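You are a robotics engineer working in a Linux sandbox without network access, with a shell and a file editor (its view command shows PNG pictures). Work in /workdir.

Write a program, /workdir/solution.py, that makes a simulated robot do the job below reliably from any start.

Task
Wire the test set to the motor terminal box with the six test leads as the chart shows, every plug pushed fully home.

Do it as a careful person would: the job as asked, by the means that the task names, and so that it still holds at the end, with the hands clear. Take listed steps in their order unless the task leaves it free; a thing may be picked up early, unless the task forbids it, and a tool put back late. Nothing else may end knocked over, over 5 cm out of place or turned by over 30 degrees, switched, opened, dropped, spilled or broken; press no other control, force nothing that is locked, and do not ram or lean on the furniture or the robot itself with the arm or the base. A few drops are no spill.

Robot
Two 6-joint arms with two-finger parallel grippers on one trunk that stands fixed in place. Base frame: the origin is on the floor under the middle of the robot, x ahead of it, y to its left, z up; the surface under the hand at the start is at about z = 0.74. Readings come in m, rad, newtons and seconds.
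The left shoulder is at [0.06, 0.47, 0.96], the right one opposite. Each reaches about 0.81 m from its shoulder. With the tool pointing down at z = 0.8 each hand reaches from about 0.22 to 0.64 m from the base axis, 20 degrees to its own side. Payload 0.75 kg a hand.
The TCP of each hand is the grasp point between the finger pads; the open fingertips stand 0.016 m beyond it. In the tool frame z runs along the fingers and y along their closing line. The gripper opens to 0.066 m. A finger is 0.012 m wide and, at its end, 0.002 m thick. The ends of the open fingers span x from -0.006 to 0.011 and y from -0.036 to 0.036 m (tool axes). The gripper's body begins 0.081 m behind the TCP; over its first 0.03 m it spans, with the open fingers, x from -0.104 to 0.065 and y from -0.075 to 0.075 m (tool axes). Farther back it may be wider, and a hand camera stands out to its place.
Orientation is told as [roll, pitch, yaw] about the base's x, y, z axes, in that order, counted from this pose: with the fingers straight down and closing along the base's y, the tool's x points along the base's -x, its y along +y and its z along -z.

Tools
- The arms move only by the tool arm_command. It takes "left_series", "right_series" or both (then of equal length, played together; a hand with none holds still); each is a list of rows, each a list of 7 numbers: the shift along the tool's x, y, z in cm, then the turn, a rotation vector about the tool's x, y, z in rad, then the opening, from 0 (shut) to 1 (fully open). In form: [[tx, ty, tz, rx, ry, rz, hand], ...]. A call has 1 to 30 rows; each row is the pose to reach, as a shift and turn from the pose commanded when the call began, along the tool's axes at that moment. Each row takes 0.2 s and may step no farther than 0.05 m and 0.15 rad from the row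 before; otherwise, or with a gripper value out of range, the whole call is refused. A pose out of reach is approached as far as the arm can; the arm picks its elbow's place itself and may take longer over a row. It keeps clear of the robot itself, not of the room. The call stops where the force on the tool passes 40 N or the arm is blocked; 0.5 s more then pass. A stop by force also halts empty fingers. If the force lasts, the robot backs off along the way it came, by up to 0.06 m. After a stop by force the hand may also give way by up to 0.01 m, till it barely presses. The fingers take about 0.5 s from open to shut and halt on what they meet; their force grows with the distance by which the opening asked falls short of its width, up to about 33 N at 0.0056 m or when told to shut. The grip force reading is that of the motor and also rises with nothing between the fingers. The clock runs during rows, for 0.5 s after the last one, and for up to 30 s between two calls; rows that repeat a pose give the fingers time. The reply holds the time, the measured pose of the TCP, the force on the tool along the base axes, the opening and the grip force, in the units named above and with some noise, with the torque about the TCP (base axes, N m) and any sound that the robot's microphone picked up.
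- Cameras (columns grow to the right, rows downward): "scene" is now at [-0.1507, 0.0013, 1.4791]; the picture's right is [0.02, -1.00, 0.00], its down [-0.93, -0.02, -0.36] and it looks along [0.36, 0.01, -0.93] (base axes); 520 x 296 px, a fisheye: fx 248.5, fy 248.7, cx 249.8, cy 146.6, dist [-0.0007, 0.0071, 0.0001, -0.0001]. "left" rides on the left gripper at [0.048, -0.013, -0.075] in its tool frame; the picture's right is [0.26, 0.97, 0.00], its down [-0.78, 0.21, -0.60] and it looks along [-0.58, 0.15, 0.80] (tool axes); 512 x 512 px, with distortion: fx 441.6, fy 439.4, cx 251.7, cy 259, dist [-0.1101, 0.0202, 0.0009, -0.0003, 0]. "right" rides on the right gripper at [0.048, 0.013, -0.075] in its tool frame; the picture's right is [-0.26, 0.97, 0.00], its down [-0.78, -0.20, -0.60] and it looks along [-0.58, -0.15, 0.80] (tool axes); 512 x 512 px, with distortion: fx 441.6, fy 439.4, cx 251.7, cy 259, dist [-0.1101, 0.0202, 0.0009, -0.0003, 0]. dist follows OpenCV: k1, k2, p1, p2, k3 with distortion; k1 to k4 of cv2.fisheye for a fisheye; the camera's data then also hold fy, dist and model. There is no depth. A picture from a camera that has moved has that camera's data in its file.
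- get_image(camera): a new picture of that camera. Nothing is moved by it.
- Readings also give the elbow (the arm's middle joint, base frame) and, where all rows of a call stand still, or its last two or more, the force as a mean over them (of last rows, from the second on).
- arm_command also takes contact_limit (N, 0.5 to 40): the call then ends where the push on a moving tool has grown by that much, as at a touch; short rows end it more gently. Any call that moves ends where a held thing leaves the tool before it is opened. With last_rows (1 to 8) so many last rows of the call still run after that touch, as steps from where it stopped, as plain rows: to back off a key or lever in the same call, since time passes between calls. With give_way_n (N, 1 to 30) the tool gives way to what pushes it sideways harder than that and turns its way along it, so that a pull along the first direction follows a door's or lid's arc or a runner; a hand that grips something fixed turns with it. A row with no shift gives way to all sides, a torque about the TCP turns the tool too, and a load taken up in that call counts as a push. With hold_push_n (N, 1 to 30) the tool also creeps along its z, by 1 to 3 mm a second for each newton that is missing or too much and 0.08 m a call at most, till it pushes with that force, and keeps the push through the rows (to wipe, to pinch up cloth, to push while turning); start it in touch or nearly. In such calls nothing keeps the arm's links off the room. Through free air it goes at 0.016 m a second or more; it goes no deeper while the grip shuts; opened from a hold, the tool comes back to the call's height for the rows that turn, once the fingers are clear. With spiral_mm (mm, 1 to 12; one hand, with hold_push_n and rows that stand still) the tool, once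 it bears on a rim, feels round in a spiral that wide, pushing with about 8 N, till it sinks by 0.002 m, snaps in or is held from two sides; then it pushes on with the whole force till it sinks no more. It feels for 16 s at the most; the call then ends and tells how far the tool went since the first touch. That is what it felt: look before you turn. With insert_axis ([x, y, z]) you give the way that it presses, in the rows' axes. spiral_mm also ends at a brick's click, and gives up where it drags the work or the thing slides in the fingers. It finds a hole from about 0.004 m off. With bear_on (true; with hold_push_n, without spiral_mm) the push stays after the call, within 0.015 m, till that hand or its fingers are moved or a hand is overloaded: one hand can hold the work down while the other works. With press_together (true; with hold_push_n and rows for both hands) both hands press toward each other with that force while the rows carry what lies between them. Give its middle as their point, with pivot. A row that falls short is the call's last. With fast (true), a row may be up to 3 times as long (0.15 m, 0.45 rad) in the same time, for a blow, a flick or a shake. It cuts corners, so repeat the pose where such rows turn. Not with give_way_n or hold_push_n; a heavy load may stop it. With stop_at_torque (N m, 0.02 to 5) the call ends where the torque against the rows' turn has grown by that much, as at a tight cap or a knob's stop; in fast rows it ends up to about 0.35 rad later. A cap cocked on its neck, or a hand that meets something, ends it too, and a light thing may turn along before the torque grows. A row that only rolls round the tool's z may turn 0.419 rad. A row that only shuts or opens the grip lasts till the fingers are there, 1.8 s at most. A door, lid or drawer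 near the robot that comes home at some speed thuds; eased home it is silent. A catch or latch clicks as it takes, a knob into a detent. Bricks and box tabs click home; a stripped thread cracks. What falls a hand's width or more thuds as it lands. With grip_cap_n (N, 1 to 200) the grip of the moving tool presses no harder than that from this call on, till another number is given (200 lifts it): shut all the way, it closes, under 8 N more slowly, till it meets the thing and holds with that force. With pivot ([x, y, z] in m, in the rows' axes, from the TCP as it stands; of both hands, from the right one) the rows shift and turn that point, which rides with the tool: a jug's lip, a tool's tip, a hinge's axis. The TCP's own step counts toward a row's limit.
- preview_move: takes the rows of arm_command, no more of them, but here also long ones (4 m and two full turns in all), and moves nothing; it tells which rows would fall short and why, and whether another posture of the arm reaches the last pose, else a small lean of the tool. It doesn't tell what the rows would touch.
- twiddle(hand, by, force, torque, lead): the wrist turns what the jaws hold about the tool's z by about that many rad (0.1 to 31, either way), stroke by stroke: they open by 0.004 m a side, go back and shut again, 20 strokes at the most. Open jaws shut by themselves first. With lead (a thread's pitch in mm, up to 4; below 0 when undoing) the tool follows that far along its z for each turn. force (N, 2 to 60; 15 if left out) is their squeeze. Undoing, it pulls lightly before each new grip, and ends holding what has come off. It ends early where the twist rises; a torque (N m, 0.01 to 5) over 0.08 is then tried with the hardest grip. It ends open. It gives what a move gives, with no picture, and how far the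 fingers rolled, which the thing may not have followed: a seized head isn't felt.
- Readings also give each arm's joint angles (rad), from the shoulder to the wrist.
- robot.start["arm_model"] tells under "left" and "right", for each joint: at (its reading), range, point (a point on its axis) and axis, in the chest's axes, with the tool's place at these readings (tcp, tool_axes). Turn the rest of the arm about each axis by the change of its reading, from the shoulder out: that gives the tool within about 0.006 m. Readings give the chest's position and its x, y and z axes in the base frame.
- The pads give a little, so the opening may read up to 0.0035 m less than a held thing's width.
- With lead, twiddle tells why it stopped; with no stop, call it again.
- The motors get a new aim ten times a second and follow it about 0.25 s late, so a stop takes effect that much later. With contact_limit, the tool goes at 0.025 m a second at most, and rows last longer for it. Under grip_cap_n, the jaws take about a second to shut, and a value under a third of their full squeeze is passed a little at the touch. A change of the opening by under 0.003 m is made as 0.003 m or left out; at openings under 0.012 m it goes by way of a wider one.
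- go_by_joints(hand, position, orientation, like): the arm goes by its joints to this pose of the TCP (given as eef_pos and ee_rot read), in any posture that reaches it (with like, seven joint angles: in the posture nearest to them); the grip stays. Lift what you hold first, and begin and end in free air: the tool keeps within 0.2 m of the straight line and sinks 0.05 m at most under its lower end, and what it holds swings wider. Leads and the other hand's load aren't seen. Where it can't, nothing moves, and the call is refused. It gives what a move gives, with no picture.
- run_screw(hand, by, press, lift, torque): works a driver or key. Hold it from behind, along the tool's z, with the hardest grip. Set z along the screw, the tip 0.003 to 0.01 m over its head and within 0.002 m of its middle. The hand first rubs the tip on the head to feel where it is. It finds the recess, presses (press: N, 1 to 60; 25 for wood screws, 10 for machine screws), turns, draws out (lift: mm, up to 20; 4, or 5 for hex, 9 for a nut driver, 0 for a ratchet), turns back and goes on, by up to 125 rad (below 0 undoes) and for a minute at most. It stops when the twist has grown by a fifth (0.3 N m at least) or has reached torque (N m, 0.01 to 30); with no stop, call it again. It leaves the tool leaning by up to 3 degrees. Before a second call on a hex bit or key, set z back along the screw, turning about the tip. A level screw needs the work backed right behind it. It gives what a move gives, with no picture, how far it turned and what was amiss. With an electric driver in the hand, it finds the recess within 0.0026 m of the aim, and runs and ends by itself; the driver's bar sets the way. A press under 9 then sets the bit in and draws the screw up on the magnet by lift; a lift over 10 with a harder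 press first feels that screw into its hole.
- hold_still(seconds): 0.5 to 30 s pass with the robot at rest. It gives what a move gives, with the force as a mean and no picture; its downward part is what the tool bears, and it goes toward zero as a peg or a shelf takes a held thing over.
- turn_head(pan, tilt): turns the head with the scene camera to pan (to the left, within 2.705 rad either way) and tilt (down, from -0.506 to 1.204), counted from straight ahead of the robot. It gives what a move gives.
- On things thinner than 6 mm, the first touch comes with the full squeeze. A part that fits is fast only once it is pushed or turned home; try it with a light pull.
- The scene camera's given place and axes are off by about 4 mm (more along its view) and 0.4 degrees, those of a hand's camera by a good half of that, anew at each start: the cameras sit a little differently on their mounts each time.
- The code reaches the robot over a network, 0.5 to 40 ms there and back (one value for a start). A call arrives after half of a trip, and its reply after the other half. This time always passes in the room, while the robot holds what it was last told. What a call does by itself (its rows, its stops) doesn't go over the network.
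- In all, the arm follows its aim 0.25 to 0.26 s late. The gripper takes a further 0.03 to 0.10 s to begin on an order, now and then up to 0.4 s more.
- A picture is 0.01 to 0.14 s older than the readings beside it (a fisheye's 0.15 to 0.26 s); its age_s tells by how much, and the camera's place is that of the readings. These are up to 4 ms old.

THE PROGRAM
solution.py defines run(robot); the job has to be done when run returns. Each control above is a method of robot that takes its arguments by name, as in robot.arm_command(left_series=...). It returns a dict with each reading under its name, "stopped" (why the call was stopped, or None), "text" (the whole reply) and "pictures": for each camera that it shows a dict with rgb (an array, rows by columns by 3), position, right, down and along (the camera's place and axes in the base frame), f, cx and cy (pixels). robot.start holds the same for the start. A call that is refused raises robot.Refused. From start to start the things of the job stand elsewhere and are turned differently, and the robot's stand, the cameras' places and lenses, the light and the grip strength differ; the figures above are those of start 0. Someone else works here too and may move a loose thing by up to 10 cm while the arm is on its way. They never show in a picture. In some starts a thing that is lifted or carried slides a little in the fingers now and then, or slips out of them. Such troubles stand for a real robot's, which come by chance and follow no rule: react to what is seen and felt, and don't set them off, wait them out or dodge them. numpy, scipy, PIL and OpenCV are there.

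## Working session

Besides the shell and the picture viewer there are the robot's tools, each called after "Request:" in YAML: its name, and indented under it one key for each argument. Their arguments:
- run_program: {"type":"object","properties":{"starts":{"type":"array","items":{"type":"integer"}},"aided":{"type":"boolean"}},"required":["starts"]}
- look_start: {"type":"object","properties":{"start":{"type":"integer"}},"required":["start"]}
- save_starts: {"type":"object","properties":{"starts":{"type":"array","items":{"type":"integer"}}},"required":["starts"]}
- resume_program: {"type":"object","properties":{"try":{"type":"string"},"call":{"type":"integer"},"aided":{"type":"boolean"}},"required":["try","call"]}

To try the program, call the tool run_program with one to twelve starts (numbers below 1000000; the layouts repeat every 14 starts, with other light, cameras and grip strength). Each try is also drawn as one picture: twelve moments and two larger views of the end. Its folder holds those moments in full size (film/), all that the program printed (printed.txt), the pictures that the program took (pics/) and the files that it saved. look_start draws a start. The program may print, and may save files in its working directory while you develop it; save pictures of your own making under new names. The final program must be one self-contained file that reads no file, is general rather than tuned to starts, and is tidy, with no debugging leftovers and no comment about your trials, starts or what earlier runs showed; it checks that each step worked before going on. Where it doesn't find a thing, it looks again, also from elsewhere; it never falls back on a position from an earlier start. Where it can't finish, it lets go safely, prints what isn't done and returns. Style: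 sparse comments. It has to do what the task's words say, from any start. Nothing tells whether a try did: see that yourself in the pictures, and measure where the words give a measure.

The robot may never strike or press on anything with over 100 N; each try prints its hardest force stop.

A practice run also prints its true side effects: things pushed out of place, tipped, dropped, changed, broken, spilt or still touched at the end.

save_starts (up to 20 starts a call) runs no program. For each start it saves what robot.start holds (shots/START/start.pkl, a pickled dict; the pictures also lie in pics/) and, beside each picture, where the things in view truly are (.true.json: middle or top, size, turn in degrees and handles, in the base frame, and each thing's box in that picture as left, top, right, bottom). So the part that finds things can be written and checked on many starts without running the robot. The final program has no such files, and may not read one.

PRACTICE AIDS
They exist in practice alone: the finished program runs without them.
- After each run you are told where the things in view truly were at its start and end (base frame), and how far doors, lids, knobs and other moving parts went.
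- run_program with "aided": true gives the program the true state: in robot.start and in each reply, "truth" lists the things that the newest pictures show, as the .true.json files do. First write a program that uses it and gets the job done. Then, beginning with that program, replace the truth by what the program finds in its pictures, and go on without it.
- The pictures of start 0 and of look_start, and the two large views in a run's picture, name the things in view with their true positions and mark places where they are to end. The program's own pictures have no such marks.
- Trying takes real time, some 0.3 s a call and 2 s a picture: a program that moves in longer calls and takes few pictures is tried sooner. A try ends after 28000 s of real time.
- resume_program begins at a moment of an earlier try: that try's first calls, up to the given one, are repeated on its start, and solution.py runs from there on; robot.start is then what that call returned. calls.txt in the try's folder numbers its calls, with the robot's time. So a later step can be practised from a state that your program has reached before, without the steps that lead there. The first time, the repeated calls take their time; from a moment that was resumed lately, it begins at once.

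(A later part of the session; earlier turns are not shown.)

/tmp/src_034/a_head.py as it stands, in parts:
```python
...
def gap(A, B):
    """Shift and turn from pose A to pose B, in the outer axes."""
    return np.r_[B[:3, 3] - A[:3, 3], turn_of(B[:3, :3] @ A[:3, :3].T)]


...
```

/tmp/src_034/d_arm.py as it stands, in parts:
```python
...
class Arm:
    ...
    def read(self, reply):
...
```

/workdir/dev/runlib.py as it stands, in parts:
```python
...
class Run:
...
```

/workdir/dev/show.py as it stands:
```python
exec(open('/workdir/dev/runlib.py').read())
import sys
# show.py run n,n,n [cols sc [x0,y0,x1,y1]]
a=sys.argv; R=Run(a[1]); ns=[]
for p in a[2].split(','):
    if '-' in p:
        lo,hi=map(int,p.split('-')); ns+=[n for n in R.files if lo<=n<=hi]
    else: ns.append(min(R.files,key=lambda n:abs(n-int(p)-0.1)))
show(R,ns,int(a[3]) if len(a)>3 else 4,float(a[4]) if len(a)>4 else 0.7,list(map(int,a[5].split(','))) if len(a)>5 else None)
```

View /workdir/runs/035_start410/film.png

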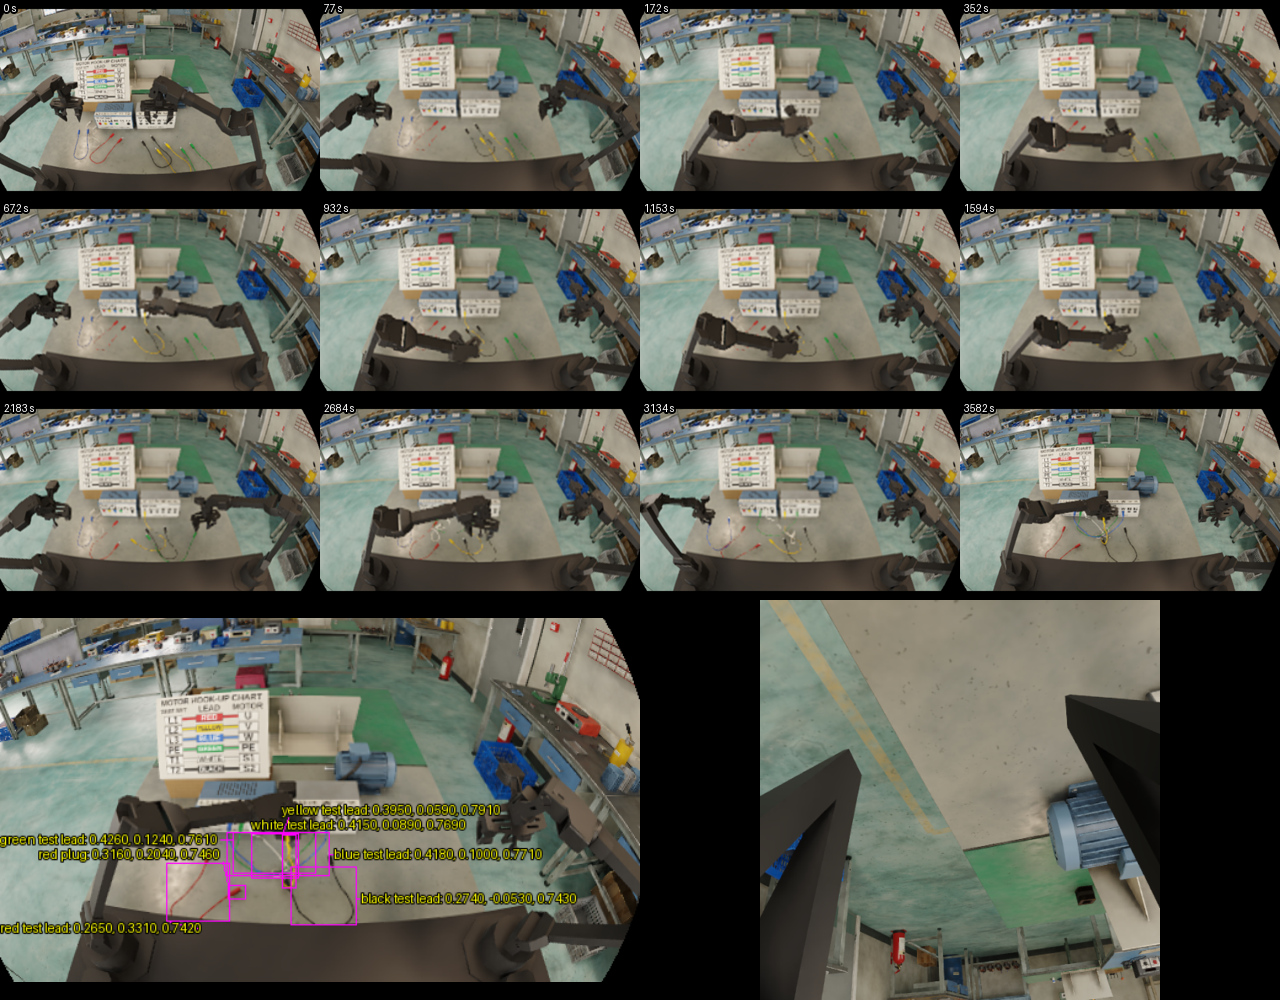

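```bash
cd /workdir; sed -n '/^\[43\] == direct/,/^\[76\]/p' runs/035_start410/log.txt | grep -v stride | cut -c1-170; python dev/show.py 035_start410 45,47,49,51,67,69,413,415 4 0.7
```

```text
[43] == direct black left [0.425 0.044] 30 (0, 5)
[44]   mv right [ 281.4 -317.2  980.3] q [0.79, -0.43, 2.3, -0.28, 1.04, 0.86] lag [ 0.2 -3.8  6.2] F [2.8 3.7 0.8] op 0.0661 
[45]   mv right [ 250.7 -400.3 1052.1] q [0.53, -0.74, 2.25, -0.18, 1.34, 0.5] lag [-0.  -1.2  6.7] F [-0.8  0.4 -3.1] op 0.0661 
[46]   mv left [406.7  33.7 795.9] q [1.3, 0.93, 1.05, -0.75, 1.26, 2.13] lag [ 3.  -1.5  7.2] F [ 0.1 -2.4  1.9] op 0.0234 
[47] track 0 515 0 0.2649 [ -2.1   3.    1.7 -37.2 -11.7  30.9]
[47] track 1 515 0 3.09 [ 24.7 -12.   12.4  -2.7  37.7 -59.3]
[47] track 2 515 0 4.24 [23.7 -0.8 28.1  7.  28.8 25.6]
[47] track 3 515 0 1.545 [ -3.7 -14.5   2.4  47.7   4.6  18.3]
[47] track 4 515 0 4.126 [22.8  0.7 25.9 -4.1 41.4 64.6]
[47] track 5 515 0 1.454 [ -1.4 -14.4   3.3   8.3  21.  -42.6]
[47] track 6 515 0 5.089 [ 11.9  30.2  32.9  -6.1 -13.4  34.4]
[47] track 7 515 0 2.519 [ 20.3 -11.5   5.8  43.7  12.6  -3.6]
[47] track 8 515 0 1.66 [ -5.1 -15.6   1.8  58.4 -15.2  27.5]
[47] track 9 515 0 3.089 [ 24.8 -12.3  12.2   2.9  40.9 -57.8]
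[47] track 10 515 0 2.737 [ 21.3  -6.7   9.6 -11.6  25.   -1.1]
[47] track 11 515 0 3.613 [ 22.   -3.1  23.3   3.9  32.7 -26.2]
[47] cand black [0.417  0.074  0.7464] 24.09 0.665
[47] cand black [0.439  0.038  0.7464] 37.11 0.7327
[47] refit [0.5 0.9 1. ] [0.7 1.  1. ] 0.6715
[47] hover [453.5  48.8 745.2] 36.77 0.02887
[48]   mv left [436.4  35.5 795.7] q [1.25, 1.04, 0.82, -0.73, 1.39, 2.13] lag [ 2.2 -1.7  5.2] F [ 1.  -1.8  1.8] op 0.0234 
[49] track 0 528 0 0.2024 [ -1.3   0.4   1.1 -23.9 -11.3 -14.1]
[49] track 1 528 0 2.059 [  7.6 -10.   13.3  13.2  -0.8  -7.4]
[49] track 2 528 0 2.784 [ 6.4 -6.4 21.8  0.8 -1.4 -0.7]
[49] track 3 528 0 1.963 [  8.8 -10.1  11.   -4.    1.8 -23.6]
[49] track 4 528 0 2.486 [ 9.2 -7.7 16.6 23.1 44.3 24. ]
[49] track 5 528 0 1.913 [  6.3 -11.3  12.3   2.6 -40.1 -30. ]
[49] track 6 528 0 2.79 [ 6.1 -6.4 22.   3.  -3.7  3. ]
[49] track 7 528 0 2.145 [  7.6 -14.   -0.6  56.2 -10.2  80.7]
[49] track 8 528 0 2.032 [  7.2 -10.3  13.4  15.5  -8.1  -8.9]
[49] track 9 528 0 1.963 [  8.2 -10.3  11.6   0.8  -4.3 -20.9]
[49] track 10 528 0 1.954 [  8.4 -10.2  11.2  -0.6  -2.  -20.8]
[49] track 11 528 0 2.192 [  3.9  -9.6  18.2  -0.4 -64.5 -33.3]
[49] cand black [0.4395 0.0788 0.7464] 22.86 0.7582
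[49] cand black [0.4555 0.0368 0.7464] 36.34 0.7099
[49] refit [0.3846 0.7727 0.    ] [0.7 1.  0. ] 0.4615
[49] hover [453.5  48.8 745.2] 36.77 0
[50]   mv left [441.9  38.8 773.6] q [1.24, 1.08, 0.82, -0.73, 1.35, 2.13] lag [4.7 0.2 6.6] F [-0.1 -1.6  2.4] op 0.0234 
[51] track 0 448 0 1.728 [ 3.5  3.3 11.8 34.  54.3  8.6]
[51] track 1 448 0 2.306 [ 3.  16.5  0.3 36.5 -7.3 -3.3]
[51] track 2 448 0 2.388 [  4.2   3.   16.9 -54.2  -7.1  38.1]
[51] track 3 448 0 1.476 [  3.9  -8.    8.5  12.4 -22.9  15.1]
[51] track 4 448 0 1.705 [ 6.8 -0.2  8.3 -4.  41.5 89.3]
[51] track 5 448 0 2.316 [ 3.1 16.4  0.6 38.1 -6.7 -5.1]
[51] track 6 448 0 2.746 [  4.    4.9  19.5 -73.   -9.6  27.6]
[51] track 7 448 0 1.425 [  4.3  -8.9   6.4   3.  -15.1   1.4]
[51] track 8 448 0 2.325 [ 3.2 16.3  0.8 40.9 -4.5 -4.6]
[51] track 9 448 0 1.576 [ 4.9 -3.7  9.1 -1.9 -6.  49.6]
[51] track 10 448 0 2.293 [ 3.  16.6  1.4 44.4  5.9  9.4]
[51] track 11 448 0 1.469 [  4.   -4.4   7.6  -6.9 -20.2  49.2]
[51] cand black [0.4475 0.0288 0.7464] 36.48 0.6199
[51] refit [0.2 0.8 1. ] [0.8 1.  1. ] 0.479
[51] hover [453.5  48.8 745.2] 36.77 0
[52]   mv left [449.3  46.  754.4] q [1.23, 1.11, 0.83, -0.74, 1.31, 2.14] lag [ 5.1 -1.3  8.3] F [ 0.3 -1.8  2.1] op 0.0234 
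[52] landed [-0.5 -0.1 -2.1]
[53]   mv left [448.7  46.  748.7] q [1.23, 1.12, 0.82, -0.74, 1.31, 2.14] lag [ 3.5 -5.2 12.2] F [-4.5 12.5  3. ] op 0.0234 
[53] landed [-1.1 -0.1 -7.8]
[54]   mv left [448.6  46.2 745.3] q [1.23, 1.13, 0.82, -0.74, 1.31, 2.14] lag [ 5.1 -4.9 13.1] F [-4.5 12.9  3.3] op 0.0234 
[54] landed [ -1.2   0.1 -11.2]
[55]   mv left [448.3  45.8 744.8] q [1.23, 1.13, 0.82, -0.74, 1.31, 2.14] lag [ 1.7 -5.7 14. ] F [-1.2  3.5  1.2] op 0.0234 
[55] creep [0. 0. 0. 0. 0. 0.] [-0.1  0.4 -1.6 -2.1  3.1 -0.3]
[56]   mv left [447.5  46.5 742.9] q [1.23, 1.13, 0.82, -0.74, 1.31, 2.14] lag [ 2.3 -6.5 15.9] F [-0.09  0.46  0.15] op 0 
[57]   mv left [447.6  46.6 743. ] q [1.23, 1.13, 0.82, -0.74, 1.31, 2.15] lag [ 2.2 -6.5 15.8] F [-0.6  2.4  0.7] op 0.0241 
[57] !! setback the fingers did not close on the black plug alone
[58]   mv left [432.3  36.5 759. ] q [1.26, 1.11, 0.81, -0.72, 1.36, 2.15] lag [ 2.  -9.1 27.5] F [  3.3 -10.2  -4.9] op 0.0241 
[59]   mv left [420.8  28.9 782.6] q [1.28, 1.07, 0.81, -0.72, 1.41, 2.14] lag [ 1.9 -9.2 28.3] F [ 2.  -2.9 -4.5] op 0.0241 
[60]   mv left [410.3  21.6 806.2] q [1.3, 1.04, 0.79, -0.71, 1.46, 2.13] lag [ 0.8 -9.1 28.7] F [ 0.1  0.8 -3.7] op 0.0241 
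[61]   mv left [399.4  12.6 829.5] q [1.33, 1.02, 0.74, -0.7, 1.53, 2.11] lag [ 0.5 -7.5 29.2] F [-0.1 -0.2 -3.1] op 0.0241 
[62]   mv left [388.7   5.4 854.4] q [1.35, 1.01, 0.69, -0.7, 1.6, 2.1] lag [-0.3 -7.2 27.9] F [ 0.6 -0.4 -4.1] op 0.0241 
[63]   mv left [386.9   0.2 875.9] q [1.36, 1.01, 0.61, -0.7, 1.66, 2.09] lag [ 0.4 -2.7 12.6] F [-2.6 15.8  0.1] op 0.0241 
[64]   mv left [379.9  13.4 884.3] q [1.18, 0.83, 0.84, -0.19, 1.51, 1.0] lag [ 4.8  1.1 23.3] F [  4.9 -13.4  -1. ] op 0.0655 
[65] track 0 535 0 0.3068 [ 1.3  1.7  2.3 -4.3 18.6 -8.2]
[65] track 1 535 0.2467 2.063 [ 4.2 -9.5 14.9  8.5  2.1 -7.1]
[65] track 2 535 0.2449 2.054 [ 4.2 -9.6 14.7  7.9  0.4 -6.7]
[65] track 3 535 0.243 2.055 [ 4.2 -9.6 14.7  8.   0.1 -6.7]
[65] track 4 535 0 3.334 [  7.8 -11.8  26.  -34.6 -10.8  34. ]
[65] track 5 535 0 2.628 [  2.3 -10.2  19.8 -37.2 -24.2 -30.8]
[65] track 6 535 0 4.44 [26.1 -8.  28.2 29.1  7.6 -5.5]
[65] track 7 535 0.2523 2.042 [ 4.1 -9.7 14.5  6.   0.7 -6.5]
[65] track 8 535 0.2467 2.063 [ 4.2 -9.5 14.9  8.6  2.3 -7.1]
[65] track 9 535 0.2467 2.072 [ 4.2 -9.5 15.   8.4  2.3 -7.1]
[65] track 10 535 0.2467 2.054 [ 4.2 -9.6 14.7  7.9  0.3 -6.7]
[65] track 11 535 0 1.948 [  5.4 -10.6  11.5  -8.9 -37.4  -0.4]
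[65] cand black [ 0.362  -0.069   0.7464] -142.8 0.6278
[65] cand black [0.366  0.029  0.7464] -164.7 0.6741
[65] cand black [0.444  0.061  0.7464] 29.05 0.8615
[65] cand black [0.468  0.009  0.7464] 29.63 0.9022
[65] plugs black [([468.0, 9.0], 30, 0.9), ([444.0, 61.0], 29, 0.86)]
[65] == direct black left [0.444 0.061] 29 (0, 5)
[66]   mv left [432.5  56.1 793.1] q [1.17, 0.89, 1.07, -0.54, 1.19, 1.91] lag [2.3 1.9 8.2] F [ 0.3 -1.1  1.9] op 0.0241 
[67] track 0 421 0 1.212 [  2.6   0.2 -13.4 -23.3  58.2  34.9]
[67] track 1 421 0 5.902 [16.5 -4.7 42.1  2.9 32.9 27.9]
[67] track 2 421 0 7.206 [ 18.5  -8.3  55.1  44.2  29.5 -24.5]
[67] track 3 421 0 4.623 [13.9 -2.7 33.3 14.3 20.2 31.3]
[67] track 4 421 0 5.987 [13.1  0.6 43.3 -9.4 20.3 85. ]
[67] track 5 421 0 8.642 [ 17.   -3.   67.7   6.3  -4.2 -28.4]
[67] track 6 421 0 9.711 [ 13.4   0.4  78.9  37.4 -21.7  21.9]
[67] track 7 421 0 4.883 [14.3 -1.2 34.9 16.6 31.6 44.2]
[67] track 8 421 0 5.871 [16.3 -3.7 41.5  9.8 41.6 45.4]
[67] track 9 421 0 7.257 [ 18.8   1.4  49.6 -48.1  64.   13.2]
[67] track 10 421 0 5.958 [ 13.5   0.7  42.3 -25.2  19.2  74.2]
[67] track 11 421 0 9.134 [ 14.2  -1.4  74.1  33.4 -24.8   2.9]
[67] cand black [0.458  0.039  0.7464] 36.18 0.6416
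[67] refit [0. 0. 0.] [0. 0. 0.] -0.000625
[67] hover [444.   61.  746.4] 29.05 0
[68]   mv left [436.7  60.7 774.8] q [1.16, 0.91, 1.09, -0.54, 1.14, 1.91] lag [ 3.1 -0.5  7.1] F [ 0.3 -1.6  2.4] op 0.0241 
[69] track 0 312 0 2.814 [  1.1 -10.1 -19.2  28.6   0.9 -22.8]
[69] track 1 312 0 5.546 [15.1 -2.7 40.2 15.2 24.7 12.2]
[69] track 2 312 0 8.047 [ 12.6  -2.4  65.1  32.4 -44.9  28.8]
[69] track 3 312 0 5.787 [14.6 -1.9 43.4 37.5 23.3 24.6]
[69] track 4 312 0 6.782 [14.9  1.  51.2 21.2  6.7 37.5]
[69] track 5 312 0 3.832 [ 13.9 -15.5  28.2  41.7 -49.4 -30.6]
[69] track 6 312 0 5.227 [ 11.8  -9.8  35.2  32.   21.1 105.8]
[69] track 7 312 0 4.491 [15.7 -2.3 31.  30.1 29.9 30. ]
[69] track 8 312 0 3.841 [ 14.6 -14.1  26.8  41.3 -27.5 -11.2]
[69] track 9 312 0 6.95 [15.6  1.7 50.8  5.5 23.6 36.7]
[69] track 10 312 0 4.477 [ 12.1  -5.2  32.3  26.2 -24.   74.6]
[69] track 11 312 0 4.831 [ 11.9  -7.9  38.6   3.2 -60.6 -27.4]
[69] refit [0.156 0.    0.5  ] [0.9 1.  0.6] 0.2182
[69] hover [444.   61.  746.4] 29.05 0
[70]   mv left [440.9  60.3 756.4] q [1.16, 0.96, 1.08, -0.55, 1.12, 1.92] lag [ 6.1 -3.2 11.7] F [-5.   9.7  2.5] op 0.0241 
[70] landed [ 0.4 -2.8 -1.4]
[71]   mv left [439.3  61.3 751.7] q [1.16, 0.96, 1.09, -0.55, 1.1, 1.92] lag [4.3 0.2 8.6] F [ 0.4 -1.6  2.3] op 0.0241 
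[71] landed [-1.2 -1.7 -6.2]
[72]   mv left [439.9  62.1 748.7] q [1.16, 0.96, 1.09, -0.55, 1.1, 1.92] lag [ 6.8 -4.4 12.7] F [-4.9 10.   3. ] op 0.0241 
[72] landed [-0.6 -0.9 -9.1]
[73]   mv left [440.4  61.8 748.9] q [1.16, 0.96, 1.08, -0.55, 1.1, 1.92] lag [ 1.5 -6.1 14.2] F [-0.6  2.1  0.8] op 0.0241 
[73] creep [0. 0. 0. 0. 0. 0.] [ 0.3 -0.2  1.   0.6  1.4  0.4]
[74]   mv left [440.4  60.7 748.5] q [1.16, 0.97, 1.08, -0.55, 1.1, 1.92] lag [ 1.8 -5.  14.7] F [ 1.  -2.1 -0.2] op 0 
[75]   mv left [440.9  60.5 748.6] q [1.16, 0.97, 1.08, -0.55, 1.09, 1.92] lag [ 1.4 -4.7 14.6] F [ 1.9 -5.1 -0.6] op 0.0241 
[75] !! setback the fingers did not close on the black plug alone
[76]   mv left [430.2  57.7 769.2] q [1.17, 0.92, 1.1, -0.54, 1.13, 1.92] lag [-0.7 -7.7 24. ] F [  4.8 -12.   -3.8] op 0.0241 
```

View /workdir/dev/v.png

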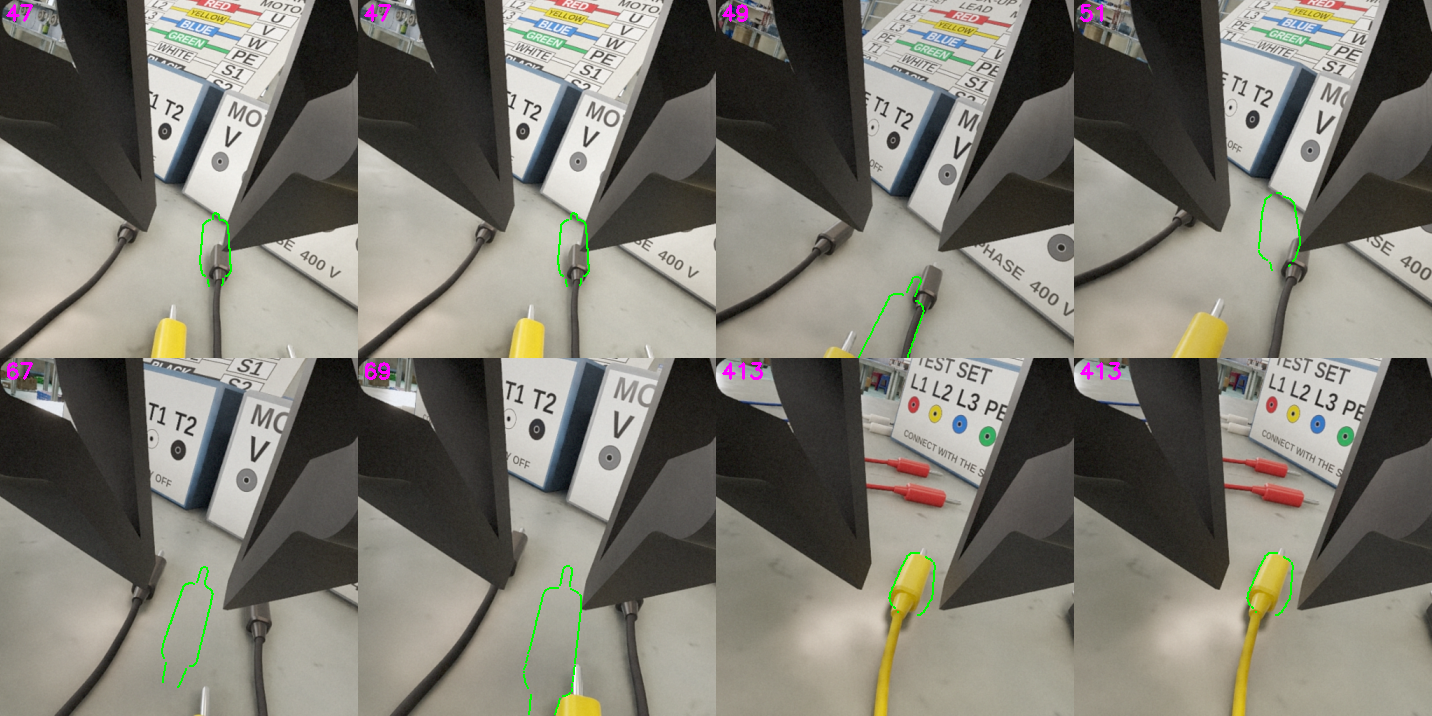

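```bash
cd /workdir; cat > dev/t71.py <<'EOF'
exec(open('/workdir/dev/runlib.py').read())
import sys
R=Run(sys.argv[1]); lo,hi=int(sys.argv[2]),int(sys.argv[3])
for n,e in R.vev.items():
    if lo<=n<=hi and e['arm']==sys.argv[4]:
        g=gap(e['pose'],e.get('final',e['pose']))
        print(n,'q',e['q'].round(2),'off',(e['offset']*1e3).round(),'corr',(g*1e3).round())
EOF
python dev/t71.py 035_start410 0 135 left; sed -n '/^\[2[0-9]\]/,/^\[43\]/p' runs/035_start410/log.txt | grep track | cut -c1-110 | head -40; grep -n "def track" -B2 -A48 src/c_panel.py
```

```text
6 q [ 0.97 -0.25  2.17 -0.29  0.99  0.93] off [0. 0. 0. 0. 0. 0.] corr [0. 0. 0. 0. 0. 0.]
8 q [ 0.82  0.27  1.74 -0.24  0.85  0.69] off [0. 0. 0. 0. 0. 0.] corr [0. 0. 0. 0. 0. 0.]
10 q [ 0.41  0.1   2.16 -0.06  0.46  0.12] off [0. 0. 0. 0. 0. 0.] corr [ 5.  2. -4. -0.  0.  0.]
22 q [ 0.35 -1.13  2.55 -0.07  0.99  0.1 ] off [0. 0. 0. 0. 0. 0.] corr [  8.  11.  -1.  12. -34. -33.]
24 q [ 0.02 -0.2   2.08 -0.2   1.29 -0.16] off [-224.    7.    7.  195.  -37. -313.] corr [0. 0. 0. 0. 0. 0.]
26 q [ 0.54 -0.17  2.04 -0.19  1.29  0.36] off [-224.    7.    7.  195.  -37. -313.] corr [0. 0. 0. 0. 0. 0.]
28 q [ 0.94  0.08  1.75 -0.19  1.34  0.77] off [-224.    7.    7.  195.  -37. -313.] corr [0. 0. 0. 0. 0. 0.]
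30 q [ 1.18  0.44  1.22 -0.19  1.51  1.  ] off [-224.    7.    7.  195.  -37. -313.] corr [0. 0. 0. 0. 0. 0.]
47 q [ 1.3   0.93  1.05 -0.75  1.26  2.13] off [-224.    7.    7.  195.  -37. -313.] corr [0. 0. 0. 0. 0. 0.]
49 q [ 1.26  1.04  0.82 -0.73  1.39  2.13] off [-224.    7.    7.  195.  -37. -313.] corr [0. 0. 0. 0. 0. 0.]
51 q [ 1.24  1.08  0.82 -0.73  1.35  2.13] off [-224.    7.    7.  195.  -37. -313.] corr [0. 0. 0. 0. 0. 0.]
65 q [ 1.18  0.83  0.84 -0.19  1.52  1.  ] off [-224.    7.    7.  195.  -37. -313.] corr [0. 0. 0. 0. 0. 0.]
67 q [ 1.17  0.89  1.07 -0.54  1.19  1.91] off [-224.    7.    7.  195.  -37. -313.] corr [0. 0. 0. 0. 0. 0.]
69 q [ 1.16  0.91  1.09 -0.55  1.14  1.91] off [-224.    7.    7.  195.  -37. -313.] corr [0. 0. 0. 0. 0. 0.]
82 q [ 1.14  0.77  0.94 -0.19  1.46  0.96] off [-224.    7.    7.  195.  -37. -313.] corr [0. 0. 0. 0. 0. 0.]
84 q [ 1.14  0.87  1.08 -0.44  1.19  1.85] off [-224.    7.    7.  195.  -37. -313.] corr [0. 0. 0. 0. 0. 0.]
90 q [ 1.13  0.75  0.97 -0.19  1.45  0.95] off [-224.    7.    7.  195.  -37. -313.] corr [0. 0. 0. 0. 0. 0.]
92 q [ 1.33  0.34  1.47 -0.2   1.35  1.15] off [-224.    7.    7.  195.  -37. -313.] corr [0. 0. 0. 0. 0. 0.]
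94 q [ 1.24  0.86  1.14 -0.62  1.19  2.04] off [-224.    7.    7.  195.  -37. -313.] corr [0. 0. 0. 0. 0. 0.]
96 q [ 1.24  0.82  1.23 -0.62  1.17  2.12] off [-224.    7.    7.  195.  -37. -313.] corr [0. 0. 0. 0. 0. 0.]
98 q [ 1.22  0.86  1.22 -0.63  1.14  2.13] off [-224.    7.    7.  195.  -37. -313.] corr [0. 0. 0. 0. 0. 0.]
111 q [ 1.12  0.75  0.96 -0.19  1.46  0.94] off [-224.    7.    7.  195.  -37. -313.] corr [0. 0. 0. 0. 0. 0.]
113 q [ 1.28  0.91  1.14 -0.87  1.2   2.17] off [-224.    7.    7.  195.  -37. -313.] corr [0. 0. 0. 0. 0. 0.]
115 q [ 1.26  0.94  1.15 -0.88  1.16  2.19] off [-224.    7.    7.  195.  -37. -313.] corr [0. 0. 0. 0. 0. 0.]
129 q [ 1.12  0.75  0.97 -0.19  1.45  0.94] off [-224.    7.    7.  195.  -37. -313.] corr [0. 0. 0. 0. 0. 0.]
131 q [ 1.25  0.86  1.19 -0.78  1.17  2.1 ] off [-224.    7.    7.  195.  -37. -313.] corr [0. 0. 0. 0. 0. 0.]
133 q [ 1.23  0.84  1.22 -0.75  1.24  2.27] off [-224.    7.    7.  195.  -37. -313.] corr [0. 0. 0. 0. 0. 0.]
135 q [ 1.2   0.88  1.23 -0.77  1.2   2.27] off [-224.    7.    7.  195.  -37. -313.] corr [0. 0. 0. 0. 0. 0.]
[20] track 0 530 0 0.1816 [  1.3   2.6  -5.2 -18.5 -52.6   2.2]
[20] track 1 530 0.996 0.4573 [11.5 -7.8  4.1 37.2 17.6 -6.1]
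[20] track 0 160 0 0.2235 [  6.1  -9.4   7.6 -83.8  21.3 138.5]
[20] track 1 160 0 0.5922 [  9.7  -3.7  16.7  11.4  18.6 -14.9]
[20] track 2 160 0 0.5923 [  9.7  -3.7  16.7  11.5  18.6 -14.8]
[20] track 3 160 0 0.7304 [ 11.5  20.1  14.7 -20.4  20.4 -40.5]
[20] track 4 160 0 0.5197 [ 14.1  -5.    7.3  22.2  23.7 -11. ]
[20] track 5 160 0 0.5832 [ 10.   -3.7  16.1  11.4  18.6 -14.8]
[20] track 6 160 0 0.9265 [  3.5  -1.8  29.7  -4.3  10.3 -20.7]
[20] track 7 160 0 0.5008 [  8.4  15.    2.1  -0.2   7.4 -17.1]
[20] track 8 160 0 0.5824 [ 10.   -3.7  16.1  11.5  18.7 -14.7]
[20] track 9 160 0 0.5941 [  9.7  -3.7  16.8  11.5  18.6 -14.8]
[20] track 10 160 0 0.5852 [  9.9  -3.7  16.2  11.8  18.8 -14.7]
[20] track 11 160 0 0.5892 [  9.8  -3.7  16.5  11.4  18.6 -14.8]
[20] track 0 541 0.3011 0.2291 [  1.1  -4.4   3.   33.4  15.2 -12.4]
[20] track 1 541 0.9731 0.4485 [  9.6  -3.9   2.4  33.9  14.4 -12.7]
[20] track 0 597 0 0.3359 [ 1.4 -3.  14.3 40.6 81.2 -3.4]
[20] track 1 597 0.9899 0.5718 [ 12.2  -1.2   6.4  35.3  23.  -12.2]
[20] track 0 519 0 0.1313 [ -1.3  -0.3   2.9   1.   18.4 -18.5]
[20] track 1 519 0.9761 0.4556 [  8.2  -0.3   4.9  26.4  16.  -23.4]
[20] track 0 590 0 0.2989 [  1.8   0.3   9.4  19.4  31.3 -54.9]
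[20] track 1 590 0.9966 0.3927 [ 10.6  -1.    6.    8.9  28.4 -55.2]
[20] track 0 381 0.7082 0.2337 [ -0.6  -1.5  -1.5 -33.9 -34.6   3.8]
[20] track 0 507 0 0.3089 [  2.3   0.1  -4.8 -11.3  44.5  30.1]
[20] track 1 507 0.9834 0.4689 [  5.9   4.7  10.1  11.3  33.2 -53.4]
[20] track 0 512 0.9919 0.3382 [  3.4  -2.4   4.9  11.6  26.  -49.4]
[22] track 0 530 0 0.3403 [  0.1   3.4 -11.3 -32.8 -23.7 -33.5]
[22] track 1 530 0.9358 0.4074 [ -0.9 -11.3  -8.1  26.8  34.1 -21.9]
[24] track 0 157 0 0.8236 [  7.3   2.3  -4.8  25.2   2.8 -16.2]
[24] track 1 157 0 1.477 [13.4 -4.9  7.3  0.   0.   0. ]
[24] track 2 157 0 1.757 [13.3 -3.3 13.1  0.   0.   0. ]
[24] track 3 157 0 1.943 [ 14.1 -19.1  13.4  -2.8  47.8  43.9]
[24] track 4 157 0 1.522 [14.9 -9.6  6.9  0.  -0.  50. ]
[24] track 5 157 0 1.523 [ 13.2  -0.1   7.6  -0.    0.  -50. ]
[24] track 6 157 0 2.11 [11.7 -2.1 19.5  0.   0.   0. ]
[24] track 7 157 0 2.067 [ 14.4 -19.5  13.9   3.3  44.2  37.4]
[24] track 8 157 0 1.855 [ 13.7 -18.   12.8  -3.   46.6  42.1]
[24] track 9 157 0 1.567 [ 13.9  -4.9   8.5 -50.   -0.   -0. ]
[24] track 10 157 0 1.502 [14.8 -4.3 11.5  0.  50.  -0. ]
[24] track 11 157 0 1.526 [ 13.3  -5.1   2.5   0.  -50.    0. ]
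150-        return T, pinned * len(good) / max(1, (sample(view.free, uv) > 0.99).sum())
151-
152:    def track(self, view, doubt):
153-        """The panel's pose in the camera frame, or None if too little of it shows. doubt is the hand's likely error in rad."""
154-        prior = inv(view.pose) @ self.pose
155-        places = apply(prior, self.marks)
156-        shown = np.flatnonzero((sample(view.free, view.lens(places)) > 0.5) & (places[:, 2] > 0.03))
157-        eye = inv(prior)[:3, 3]
158-        if len(shown) < 120 or eye[0] > -0.4 * np.linalg.norm(eye - self.marks[shown].mean(0)):
159-            return None
160-        middle, marks, grey = places[shown].mean(0), shown[::len(shown) // 600 + 1], view.rgb.min(2)
161-        soft = blur(grey, np.sqrt(max((0.0007 * view.K[0, 0] / middle[2]) ** 2 - 0.5, 0.2)))
162-        spread, steps = 0.002 + doubt * (0.1 + middle[2]), np.diag([0.008] * 3 + [0.05] * 3)
163-        starts = [np.zeros(6)] + [sign * steps[k] * times for k, times in ((2, 1), (5, 1), (2, 2), (3, 1), (4, 1)) for sign in (1, -1)]
164-        best = (0.47, None)
165-        for k, start in enumerate([None] + starts):
166-            T = prior if start is None else self.slide(view, grey, pose(middle) @ nudge(start) @ pose(-middle) @ prior)
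167-            T, share = self.fit(view, soft, marks, T, prior, doubt if k < 2 else max(doubt, 0.02))
168-            stray = np.linalg.norm(apply(T @ inv(prior), middle) - middle) / spread
169-            dbg("track", k, len(marks), share, stray, gap(prior, T) * 1e3)
170-            best = max(best, (share - 0.025 * stray - 0.002 * stray ** 2, T), key=lambda choice: choice[0])
171-            if best[0] > (0.6 if k == 0 and stray < 0.5 else 0.7):
172-                break
173-        return best[1]
174-
```

```bash
cd /workdir && ls src dev | head -100 && wc -l src/* && cat src/d_arm.py
```

```text
dev:
aid.py
base.py
build.py
cam.py
cams.py
dbg.py
dry.py
e1.py
e2.py
e3.py
e4.py
e5.py
ev_find.py
fing.py
id1.py
id2.py
id3.py
kin.py
lg.sh
lib.py
m_hand0.png
m_hand12.png
m_hand4.png
m_hand8.png
m_scene.png
mkresume.py
mont.py
mt.py
multi.py
ov.py
pan0.py
pan1.py
pp.pkl
pushes.py
relearn.py
rows.npy
runlib.py
show.py
t1.py
t10.py
t11.py
t12.py
t13.py
t14.py
t15.py
t16.py
t2.py
t20.py
t21.py
t22.py
t23.py
t24.py
t25.py
t26.py
t27.py
t28.py
t29.py
t3.py
t30.py
t31.py
t32.py
t33.py
t34.py
t35.py
t36.py
t37.py
t38.py
t39.py
t4.py
t40.py
t41.py
t42.py
t43.py
t44.py
t45.py
t46.py
t47.py
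t48.py
t49.py
t5.py
t50.py
t51.py
t52.py
t53.py
t54.py
t55.py
t56.py
t57.py
t58.py
t59.py
t6.py
t60.py
t61.py
t62.py
t63.py
t64.py
t65.py
t66.py
t67.py
   175 src/a_head.py
   104 src/b_fit.py
   174 src/c_panel.py
   102 src/c_read.py
   232 src/d_arm.py
   327 src/e_plug.py
   106 src/f_room.py
   788 src/g_job.py
  2008 total
# ---------------------------------------------------------------- arms

class Arm:
    """One arm. Poses given to it are true ones: it allows for its joints' offsets, droop and friction."""

    JOINTS = [0, 1, 3, 4, 5, 6]
    FRICTION = np.array([0.0065, 0.013, 0.008, 0.002, 0.002, 0.003])
    STIFFNESS = np.array([90.0, 200.0, 240.0, 70.0, 110.0, 50.0])

    def __init__(self, robot, name):
        self.robot, self.name, self.side = robot, name, SIDE[name]
        start = robot.start
        model, chest = start["arm_model"][name], pose(start["chest position"], np.array(start["chest axes"]).T)
        self.zero = np.array(model["at"])[self.JOINTS]
        self.limits = np.array(model["range"])[self.JOINTS]
        self.points = apply(chest, model["point"])[self.JOINTS]
        self.axes = np.array(model["axis"])[self.JOINTS] @ chest[:3, :3].T
        self.axes /= np.linalg.norm(self.axes, axis=1, keepdims=True)
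        self.home = chest @ pose(model["tcp"], Rotation.from_matrix(np.array(model["tool_axes"]).T).as_matrix())
        self.offset = np.zeros(6)
        self.offsets = []
        self.trim = np.zeros((2, 6))
        self.snapped = False
        self.read(start)
        self.told_mount = self.mount = inv(self.reading) @ View(start["pictures"][name]).told
        self.grip = min(1.0, self.opening / JAW)
        self.resync()

    def forward(self, q):
        """Tool pose, Jacobian and joint positions."""
        T, axes, points = np.eye(4), [], []
        for axis, point, angle in zip(self.axes, self.points, q - self.zero):
            axes.append(T[:3, :3] @ axis)
            points.append(T[:3, :3] @ point + T[:3, 3])
            R = turn(axis * angle)
            T = T @ pose(point - R @ point, R)
        T, axes, points = T @ self.home, np.array(axes), np.array(points)
        return T, np.vstack([np.cross(axes, T[:3, 3] - points).T, axes.T]), points

    def inverse(self, T, q):
        q = np.array(q, float)
        for _ in range(40):
            now, J, _ = self.forward(q)
            miss = gap(now, T)
            if np.abs(miss).max() < 2e-6:
                break
            step = np.linalg.solve(J.T @ J + 1e-6 * np.eye(6), J.T @ miss)
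            q += step / max(1, np.abs(step).max() / 0.3)
        return q, np.abs(miss).max() < 1e-3

    def posture(self, T, elbow=0.6):
        """Joint angles for a tool pose, if it is within easy reach and clear of the wrist's dead point."""
        wrist = apply(T @ inv(self.home), self.points[4]) - self.points[1]
        longest = np.linalg.norm(np.diff(self.points[[1, 2, 4]], axis=0), axis=1).sum()
        if np.linalg.norm(wrist) > longest:
            return None
        swing = -self.side * np.arctan2(wrist[1], wrist[0])
        heading = self.side * np.arctan2(-T[0, 1], T[1, 1])
        for roll in (0, 2 * np.pi):
            twist = wrap(swing + heading)
            q, solved = self.inverse(T, (swing, 0.3, 1.6, 0, 1.0, twist - roll * np.sign(twist)))
            inside = (q > self.limits[:, 0] + 0.08).all() and (q < self.limits[:, 1] - 0.08).all()
            if solved and inside and q[2] > elbow and abs(q[3]) < 1.6 and q[4] > 0.22:
                return q
        return None

    def drawn_in(self, tool):
        """This pose, moved towards the shoulder as far as it takes to be within easy reach."""
        way = (self.points[1] - tool[:3, 3]) * (1, 1, 0)
        poses = (shifted(tool, way / np.linalg.norm(way) * distance) for distance in np.arange(0, 0.11, 0.02))
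        return next((T for T in poses if self.posture(T, 0.5) is not None), tool)

    def droop(self, q):
        """How far the aim must lead each joint to bear the arm's weight."""
        T, _, points = self.forward(q)
        out = np.cross(self.axes[0] * np.sign(self.axes[0, 2]), turn(self.axes[0] * (q[0] - self.zero[0])) @ self.axes[1]) * -1
        elbow, wrist, tool = ((p - points[1]) @ out for p in (points[2], points[4], T[:3, 3]))
        return np.array([0, -0.012 * elbow - 0.028 * wrist - 0.008 * tool, -0.022 * (wrist - elbow) - 0.006 * (tool - elbow), 0, 0, 0])

    def read(self, reply):
        name = self.name
        self.reading = pose(reply[name + "_eef_pos"], Rotation.from_euler("xyz", reply[name + "_ee_rot"]).as_matrix() @ DOWN)
        joints = np.array(reply[name + "_joint angles"])[self.JOINTS]
        self.q, solved = self.inverse(self.reading, joints)
        if not solved or np.abs(self.q - joints).max() > 0.05:
            self.q = joints
        self.opening = reply[name + "_opening"]
        self.force = np.array(reply.get(name + "_mean force", reply[name + "_ft_force"]))

    def resync(self):
        self.aim = self.forward(self.q + self.droop(self.q))[0]

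    @property
    def tool(self):
        return self.forward(self.q + self.offset)[0]

    def distance_from(self, tool):
        return np.linalg.norm(self.tool[:3, 3] - tool[:3, 3])

    def look(self):
        reply = self.robot.get_image(camera=self.name)
        self.listen(reply)
        view = View(reply["pictures"][self.name])
        self.reading = view.told @ inv(self.told_mount)
        q, solved = self.inverse(self.reading, self.q)
        if solved and np.abs(q - self.q).max() < 0.05:
            self.q = q
        view.pose = self.tool @ self.mount
        hide_fingers(view, self.mount, self.opening)
        dbg_view(self, view)
        return view

    def correct(self, view, camera):
        """Take a camera pose that was measured in a picture as the true one."""
        view.pose = camera
        for _ in range(3):
            T, J, _ = self.forward(self.q + self.offset)
            J = J * np.r_[1, 1, 1, 0.1, 0.1, 0.1][:, None]
            miss = gap(T, camera @ inv(self.mount)) * np.r_[1, 1, 1, 0.1, 0.1, 0.1]
            self.offset += np.linalg.solve(J.T @ J + 1e-6 * np.eye(6), J.T @ miss - 1e-6 * self.offset)
        if not self.offsets or np.abs(self.q - self.offsets[-1][0]).max() > 0.25:
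            self.offsets.append((self.q, self.offset.copy()))

    def expect(self, tool):
        """Take the joint offsets that were measured in postures like this pose's."""
        q = self.posture(tool, 0.35)
        if self.offsets and q is not None:
            postures, offsets = map(np.array, zip(*self.offsets))
            weights = np.exp(-(((postures - q) * (1, 1, 1, 0.5, 0.5, 0.3)) ** 2).sum(1) / 0.18) + 0.01
            self.offset = weights @ offsets / weights.sum()

    def send(self, aims, grip=None):
        """Play commanded poses as rows; tells whether the arm was stopped or fell short."""
        self.grip = self.grip if grip is None else grip
        for first in range(0, len(aims), 30):
            batch = [inv(self.aim) @ T for T in aims[first:first + 30]]
            rows = [[*(100 * T[:3, 3]).tolist(), *turn_of(T).tolist(), float(self.grip)] for T in batch]
            try:
                reply = self.robot.arm_command(**{self.name + "_series": rows})
            except self.robot.Refused as refusal:
                raise Setback(f"a move was refused: {refusal}")
            self.aim = tidy(self.aim @ batch[-1])
            self.read(reply)
            self.listen(reply)
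            dbg_move(self, reply)
            if reply["stopped"] or "out of reach" in reply["text"]:
                self.resync()
                return True
        return False

    def listen(self, reply):
        self.snapped |= any(line.startswith("heard") and "snap" in line for line in reply["text"].splitlines())

    def lead(self, q, way):
        """The aim's lead on each joint that just slides it the given way (-1, 0 or 1)."""
        edges = self.droop(q) + self.trim + np.outer((-1, 1), self.FRICTION)
        return edges.mean(0) + way * (edges[1] - edges[0]) / 2

    def route(self, goals, step=0.04):
        """True joint angles along straight lines through these tool poses, or None."""
        path = [self.q + self.offset]
        for goal in goals:
            first, last = path[-1], self.posture(goal, 0.35)
            start = self.forward(first)[0]
            if last is None:
                last, solved = self.inverse(goal, first)
                if not solved or np.abs(last - first).max() > 0.8:
                    return None
            count = int(max(np.linalg.norm(goal[:3, 3] - start[:3, 3]) / step, np.abs(last - first).max() / 0.15)) + 1
            for share in np.arange(1, count + 1) / count:
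                seed = first + share * (last - first)
                q, solved = self.inverse(pose(blend(start, goal, share)[:3, 3], self.forward(seed)[0][:3, :3]), seed)
                path.append(q if solved and np.abs(q - seed).max() < 0.8 else seed)
        return path

    def move(self, *goals, grip=None, step=0.04, rest=2, learn=True, wary=False):
        """A wary move goes in short strides and ends as soon as the hand falls behind, before the arm is much strained."""
        path = self.route(goals, min(step, 0.015) if wary else step)
        if path is None:
            raise Setback(f"the {self.name} hand cannot reach {goals[-1][:3, 3].round(2)}")
        joints = np.array(path) - self.offset
        aims = [self.forward(q + self.lead(q, np.clip((q - before) / 0.002, -1, 1)))[0] for before, q in zip(joints, joints[1:])]
        ends = [*range(0, len(aims), 2 if wary else len(aims)), len(aims)]
        for first, last in zip(ends, ends[1:]):
            stopped = self.send(self.spaced(aims[first:last]) + aims[-1:] * rest * (last == len(aims)), grip)
            dbg("stride", wary, round(1e3 * self.distance_from(self.forward(path[last])[0])))
            if stopped or wary and self.distance_from(self.forward(path[last])[0]) > 0.028:
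                raise Snag(f"the {self.name} hand met something")
        if learn:
            self.learn_friction(joints[-2], joints[-1])

    def creep(self, goal, push=(0, 0, 0), learn=True):
        """A short, exact step that also bears on something with the given force at the pads."""
        q, solved = self.inverse(goal, self.q + self.offset)
        if not solved:
            raise Setback(f"the {self.name} hand cannot reach {goal[:3, 3].round(2)}")
        before, q = self.q, q - self.offset
        strain = self.forward(q)[1].T @ np.r_[push, np.cross(goal[:3, :3] @ PAD, push)] / self.STIFFNESS
        aim = self.forward(q + self.lead(q, np.clip((q - before) / 0.001, -1, 1)) + strain)[0]
        stopped = self.send(self.spaced([blend(self.aim, aim, 0.5), aim]) + [aim] * 2)
        dbg("creep", (q - before) * 1e3, (q - self.q) * 1e3)
        if learn and not stopped:
            self.learn_friction(before, q, 0.6)
        return stopped

    def spaced(self, aims):
        rows = [self.aim]
        for T in aims:
            d, first = gap(rows[-1], T), rows[-1]
            count = int(max(np.linalg.norm(d[:3]) / 0.048, np.linalg.norm(d[3:]) / 0.14)) + 1
            rows += [blend(first, T, (k + 1) / count) for k in range(count)]
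        return rows[1:]

    def learn_friction(self, before, wanted, gain=0.5):
        slid = wanted - before
        for j in np.flatnonzero((np.abs(slid) > 0.001) & (np.abs(wanted - self.q).max() < 0.05)):
            change = gain * np.clip(wanted[j] - self.q[j], -0.01, 0.01)
            self.trim[:, j] += 0.3 * change
            self.trim[int(slid[j] > 0), j] += 0.7 * change
        self.trim = self.trim.clip(-0.04, 0.04)

    def set_grip(self, width, rest=2):
        self.send([self.aim] * rest, min(1.0, width / JAW))

    def aimed_at(self, target, distance, lean, yaw, through=(0, 0, 0.016)):
        """The tool pose that shows the target at this distance, in line with a point of the tool."""
        eye = self.mount[:3, 3]
        ray = (through - eye) / np.linalg.norm(through - eye)
        R = tool_axes(lean, yaw)
        return pose(target - R @ (eye + distance * ray), R)
```

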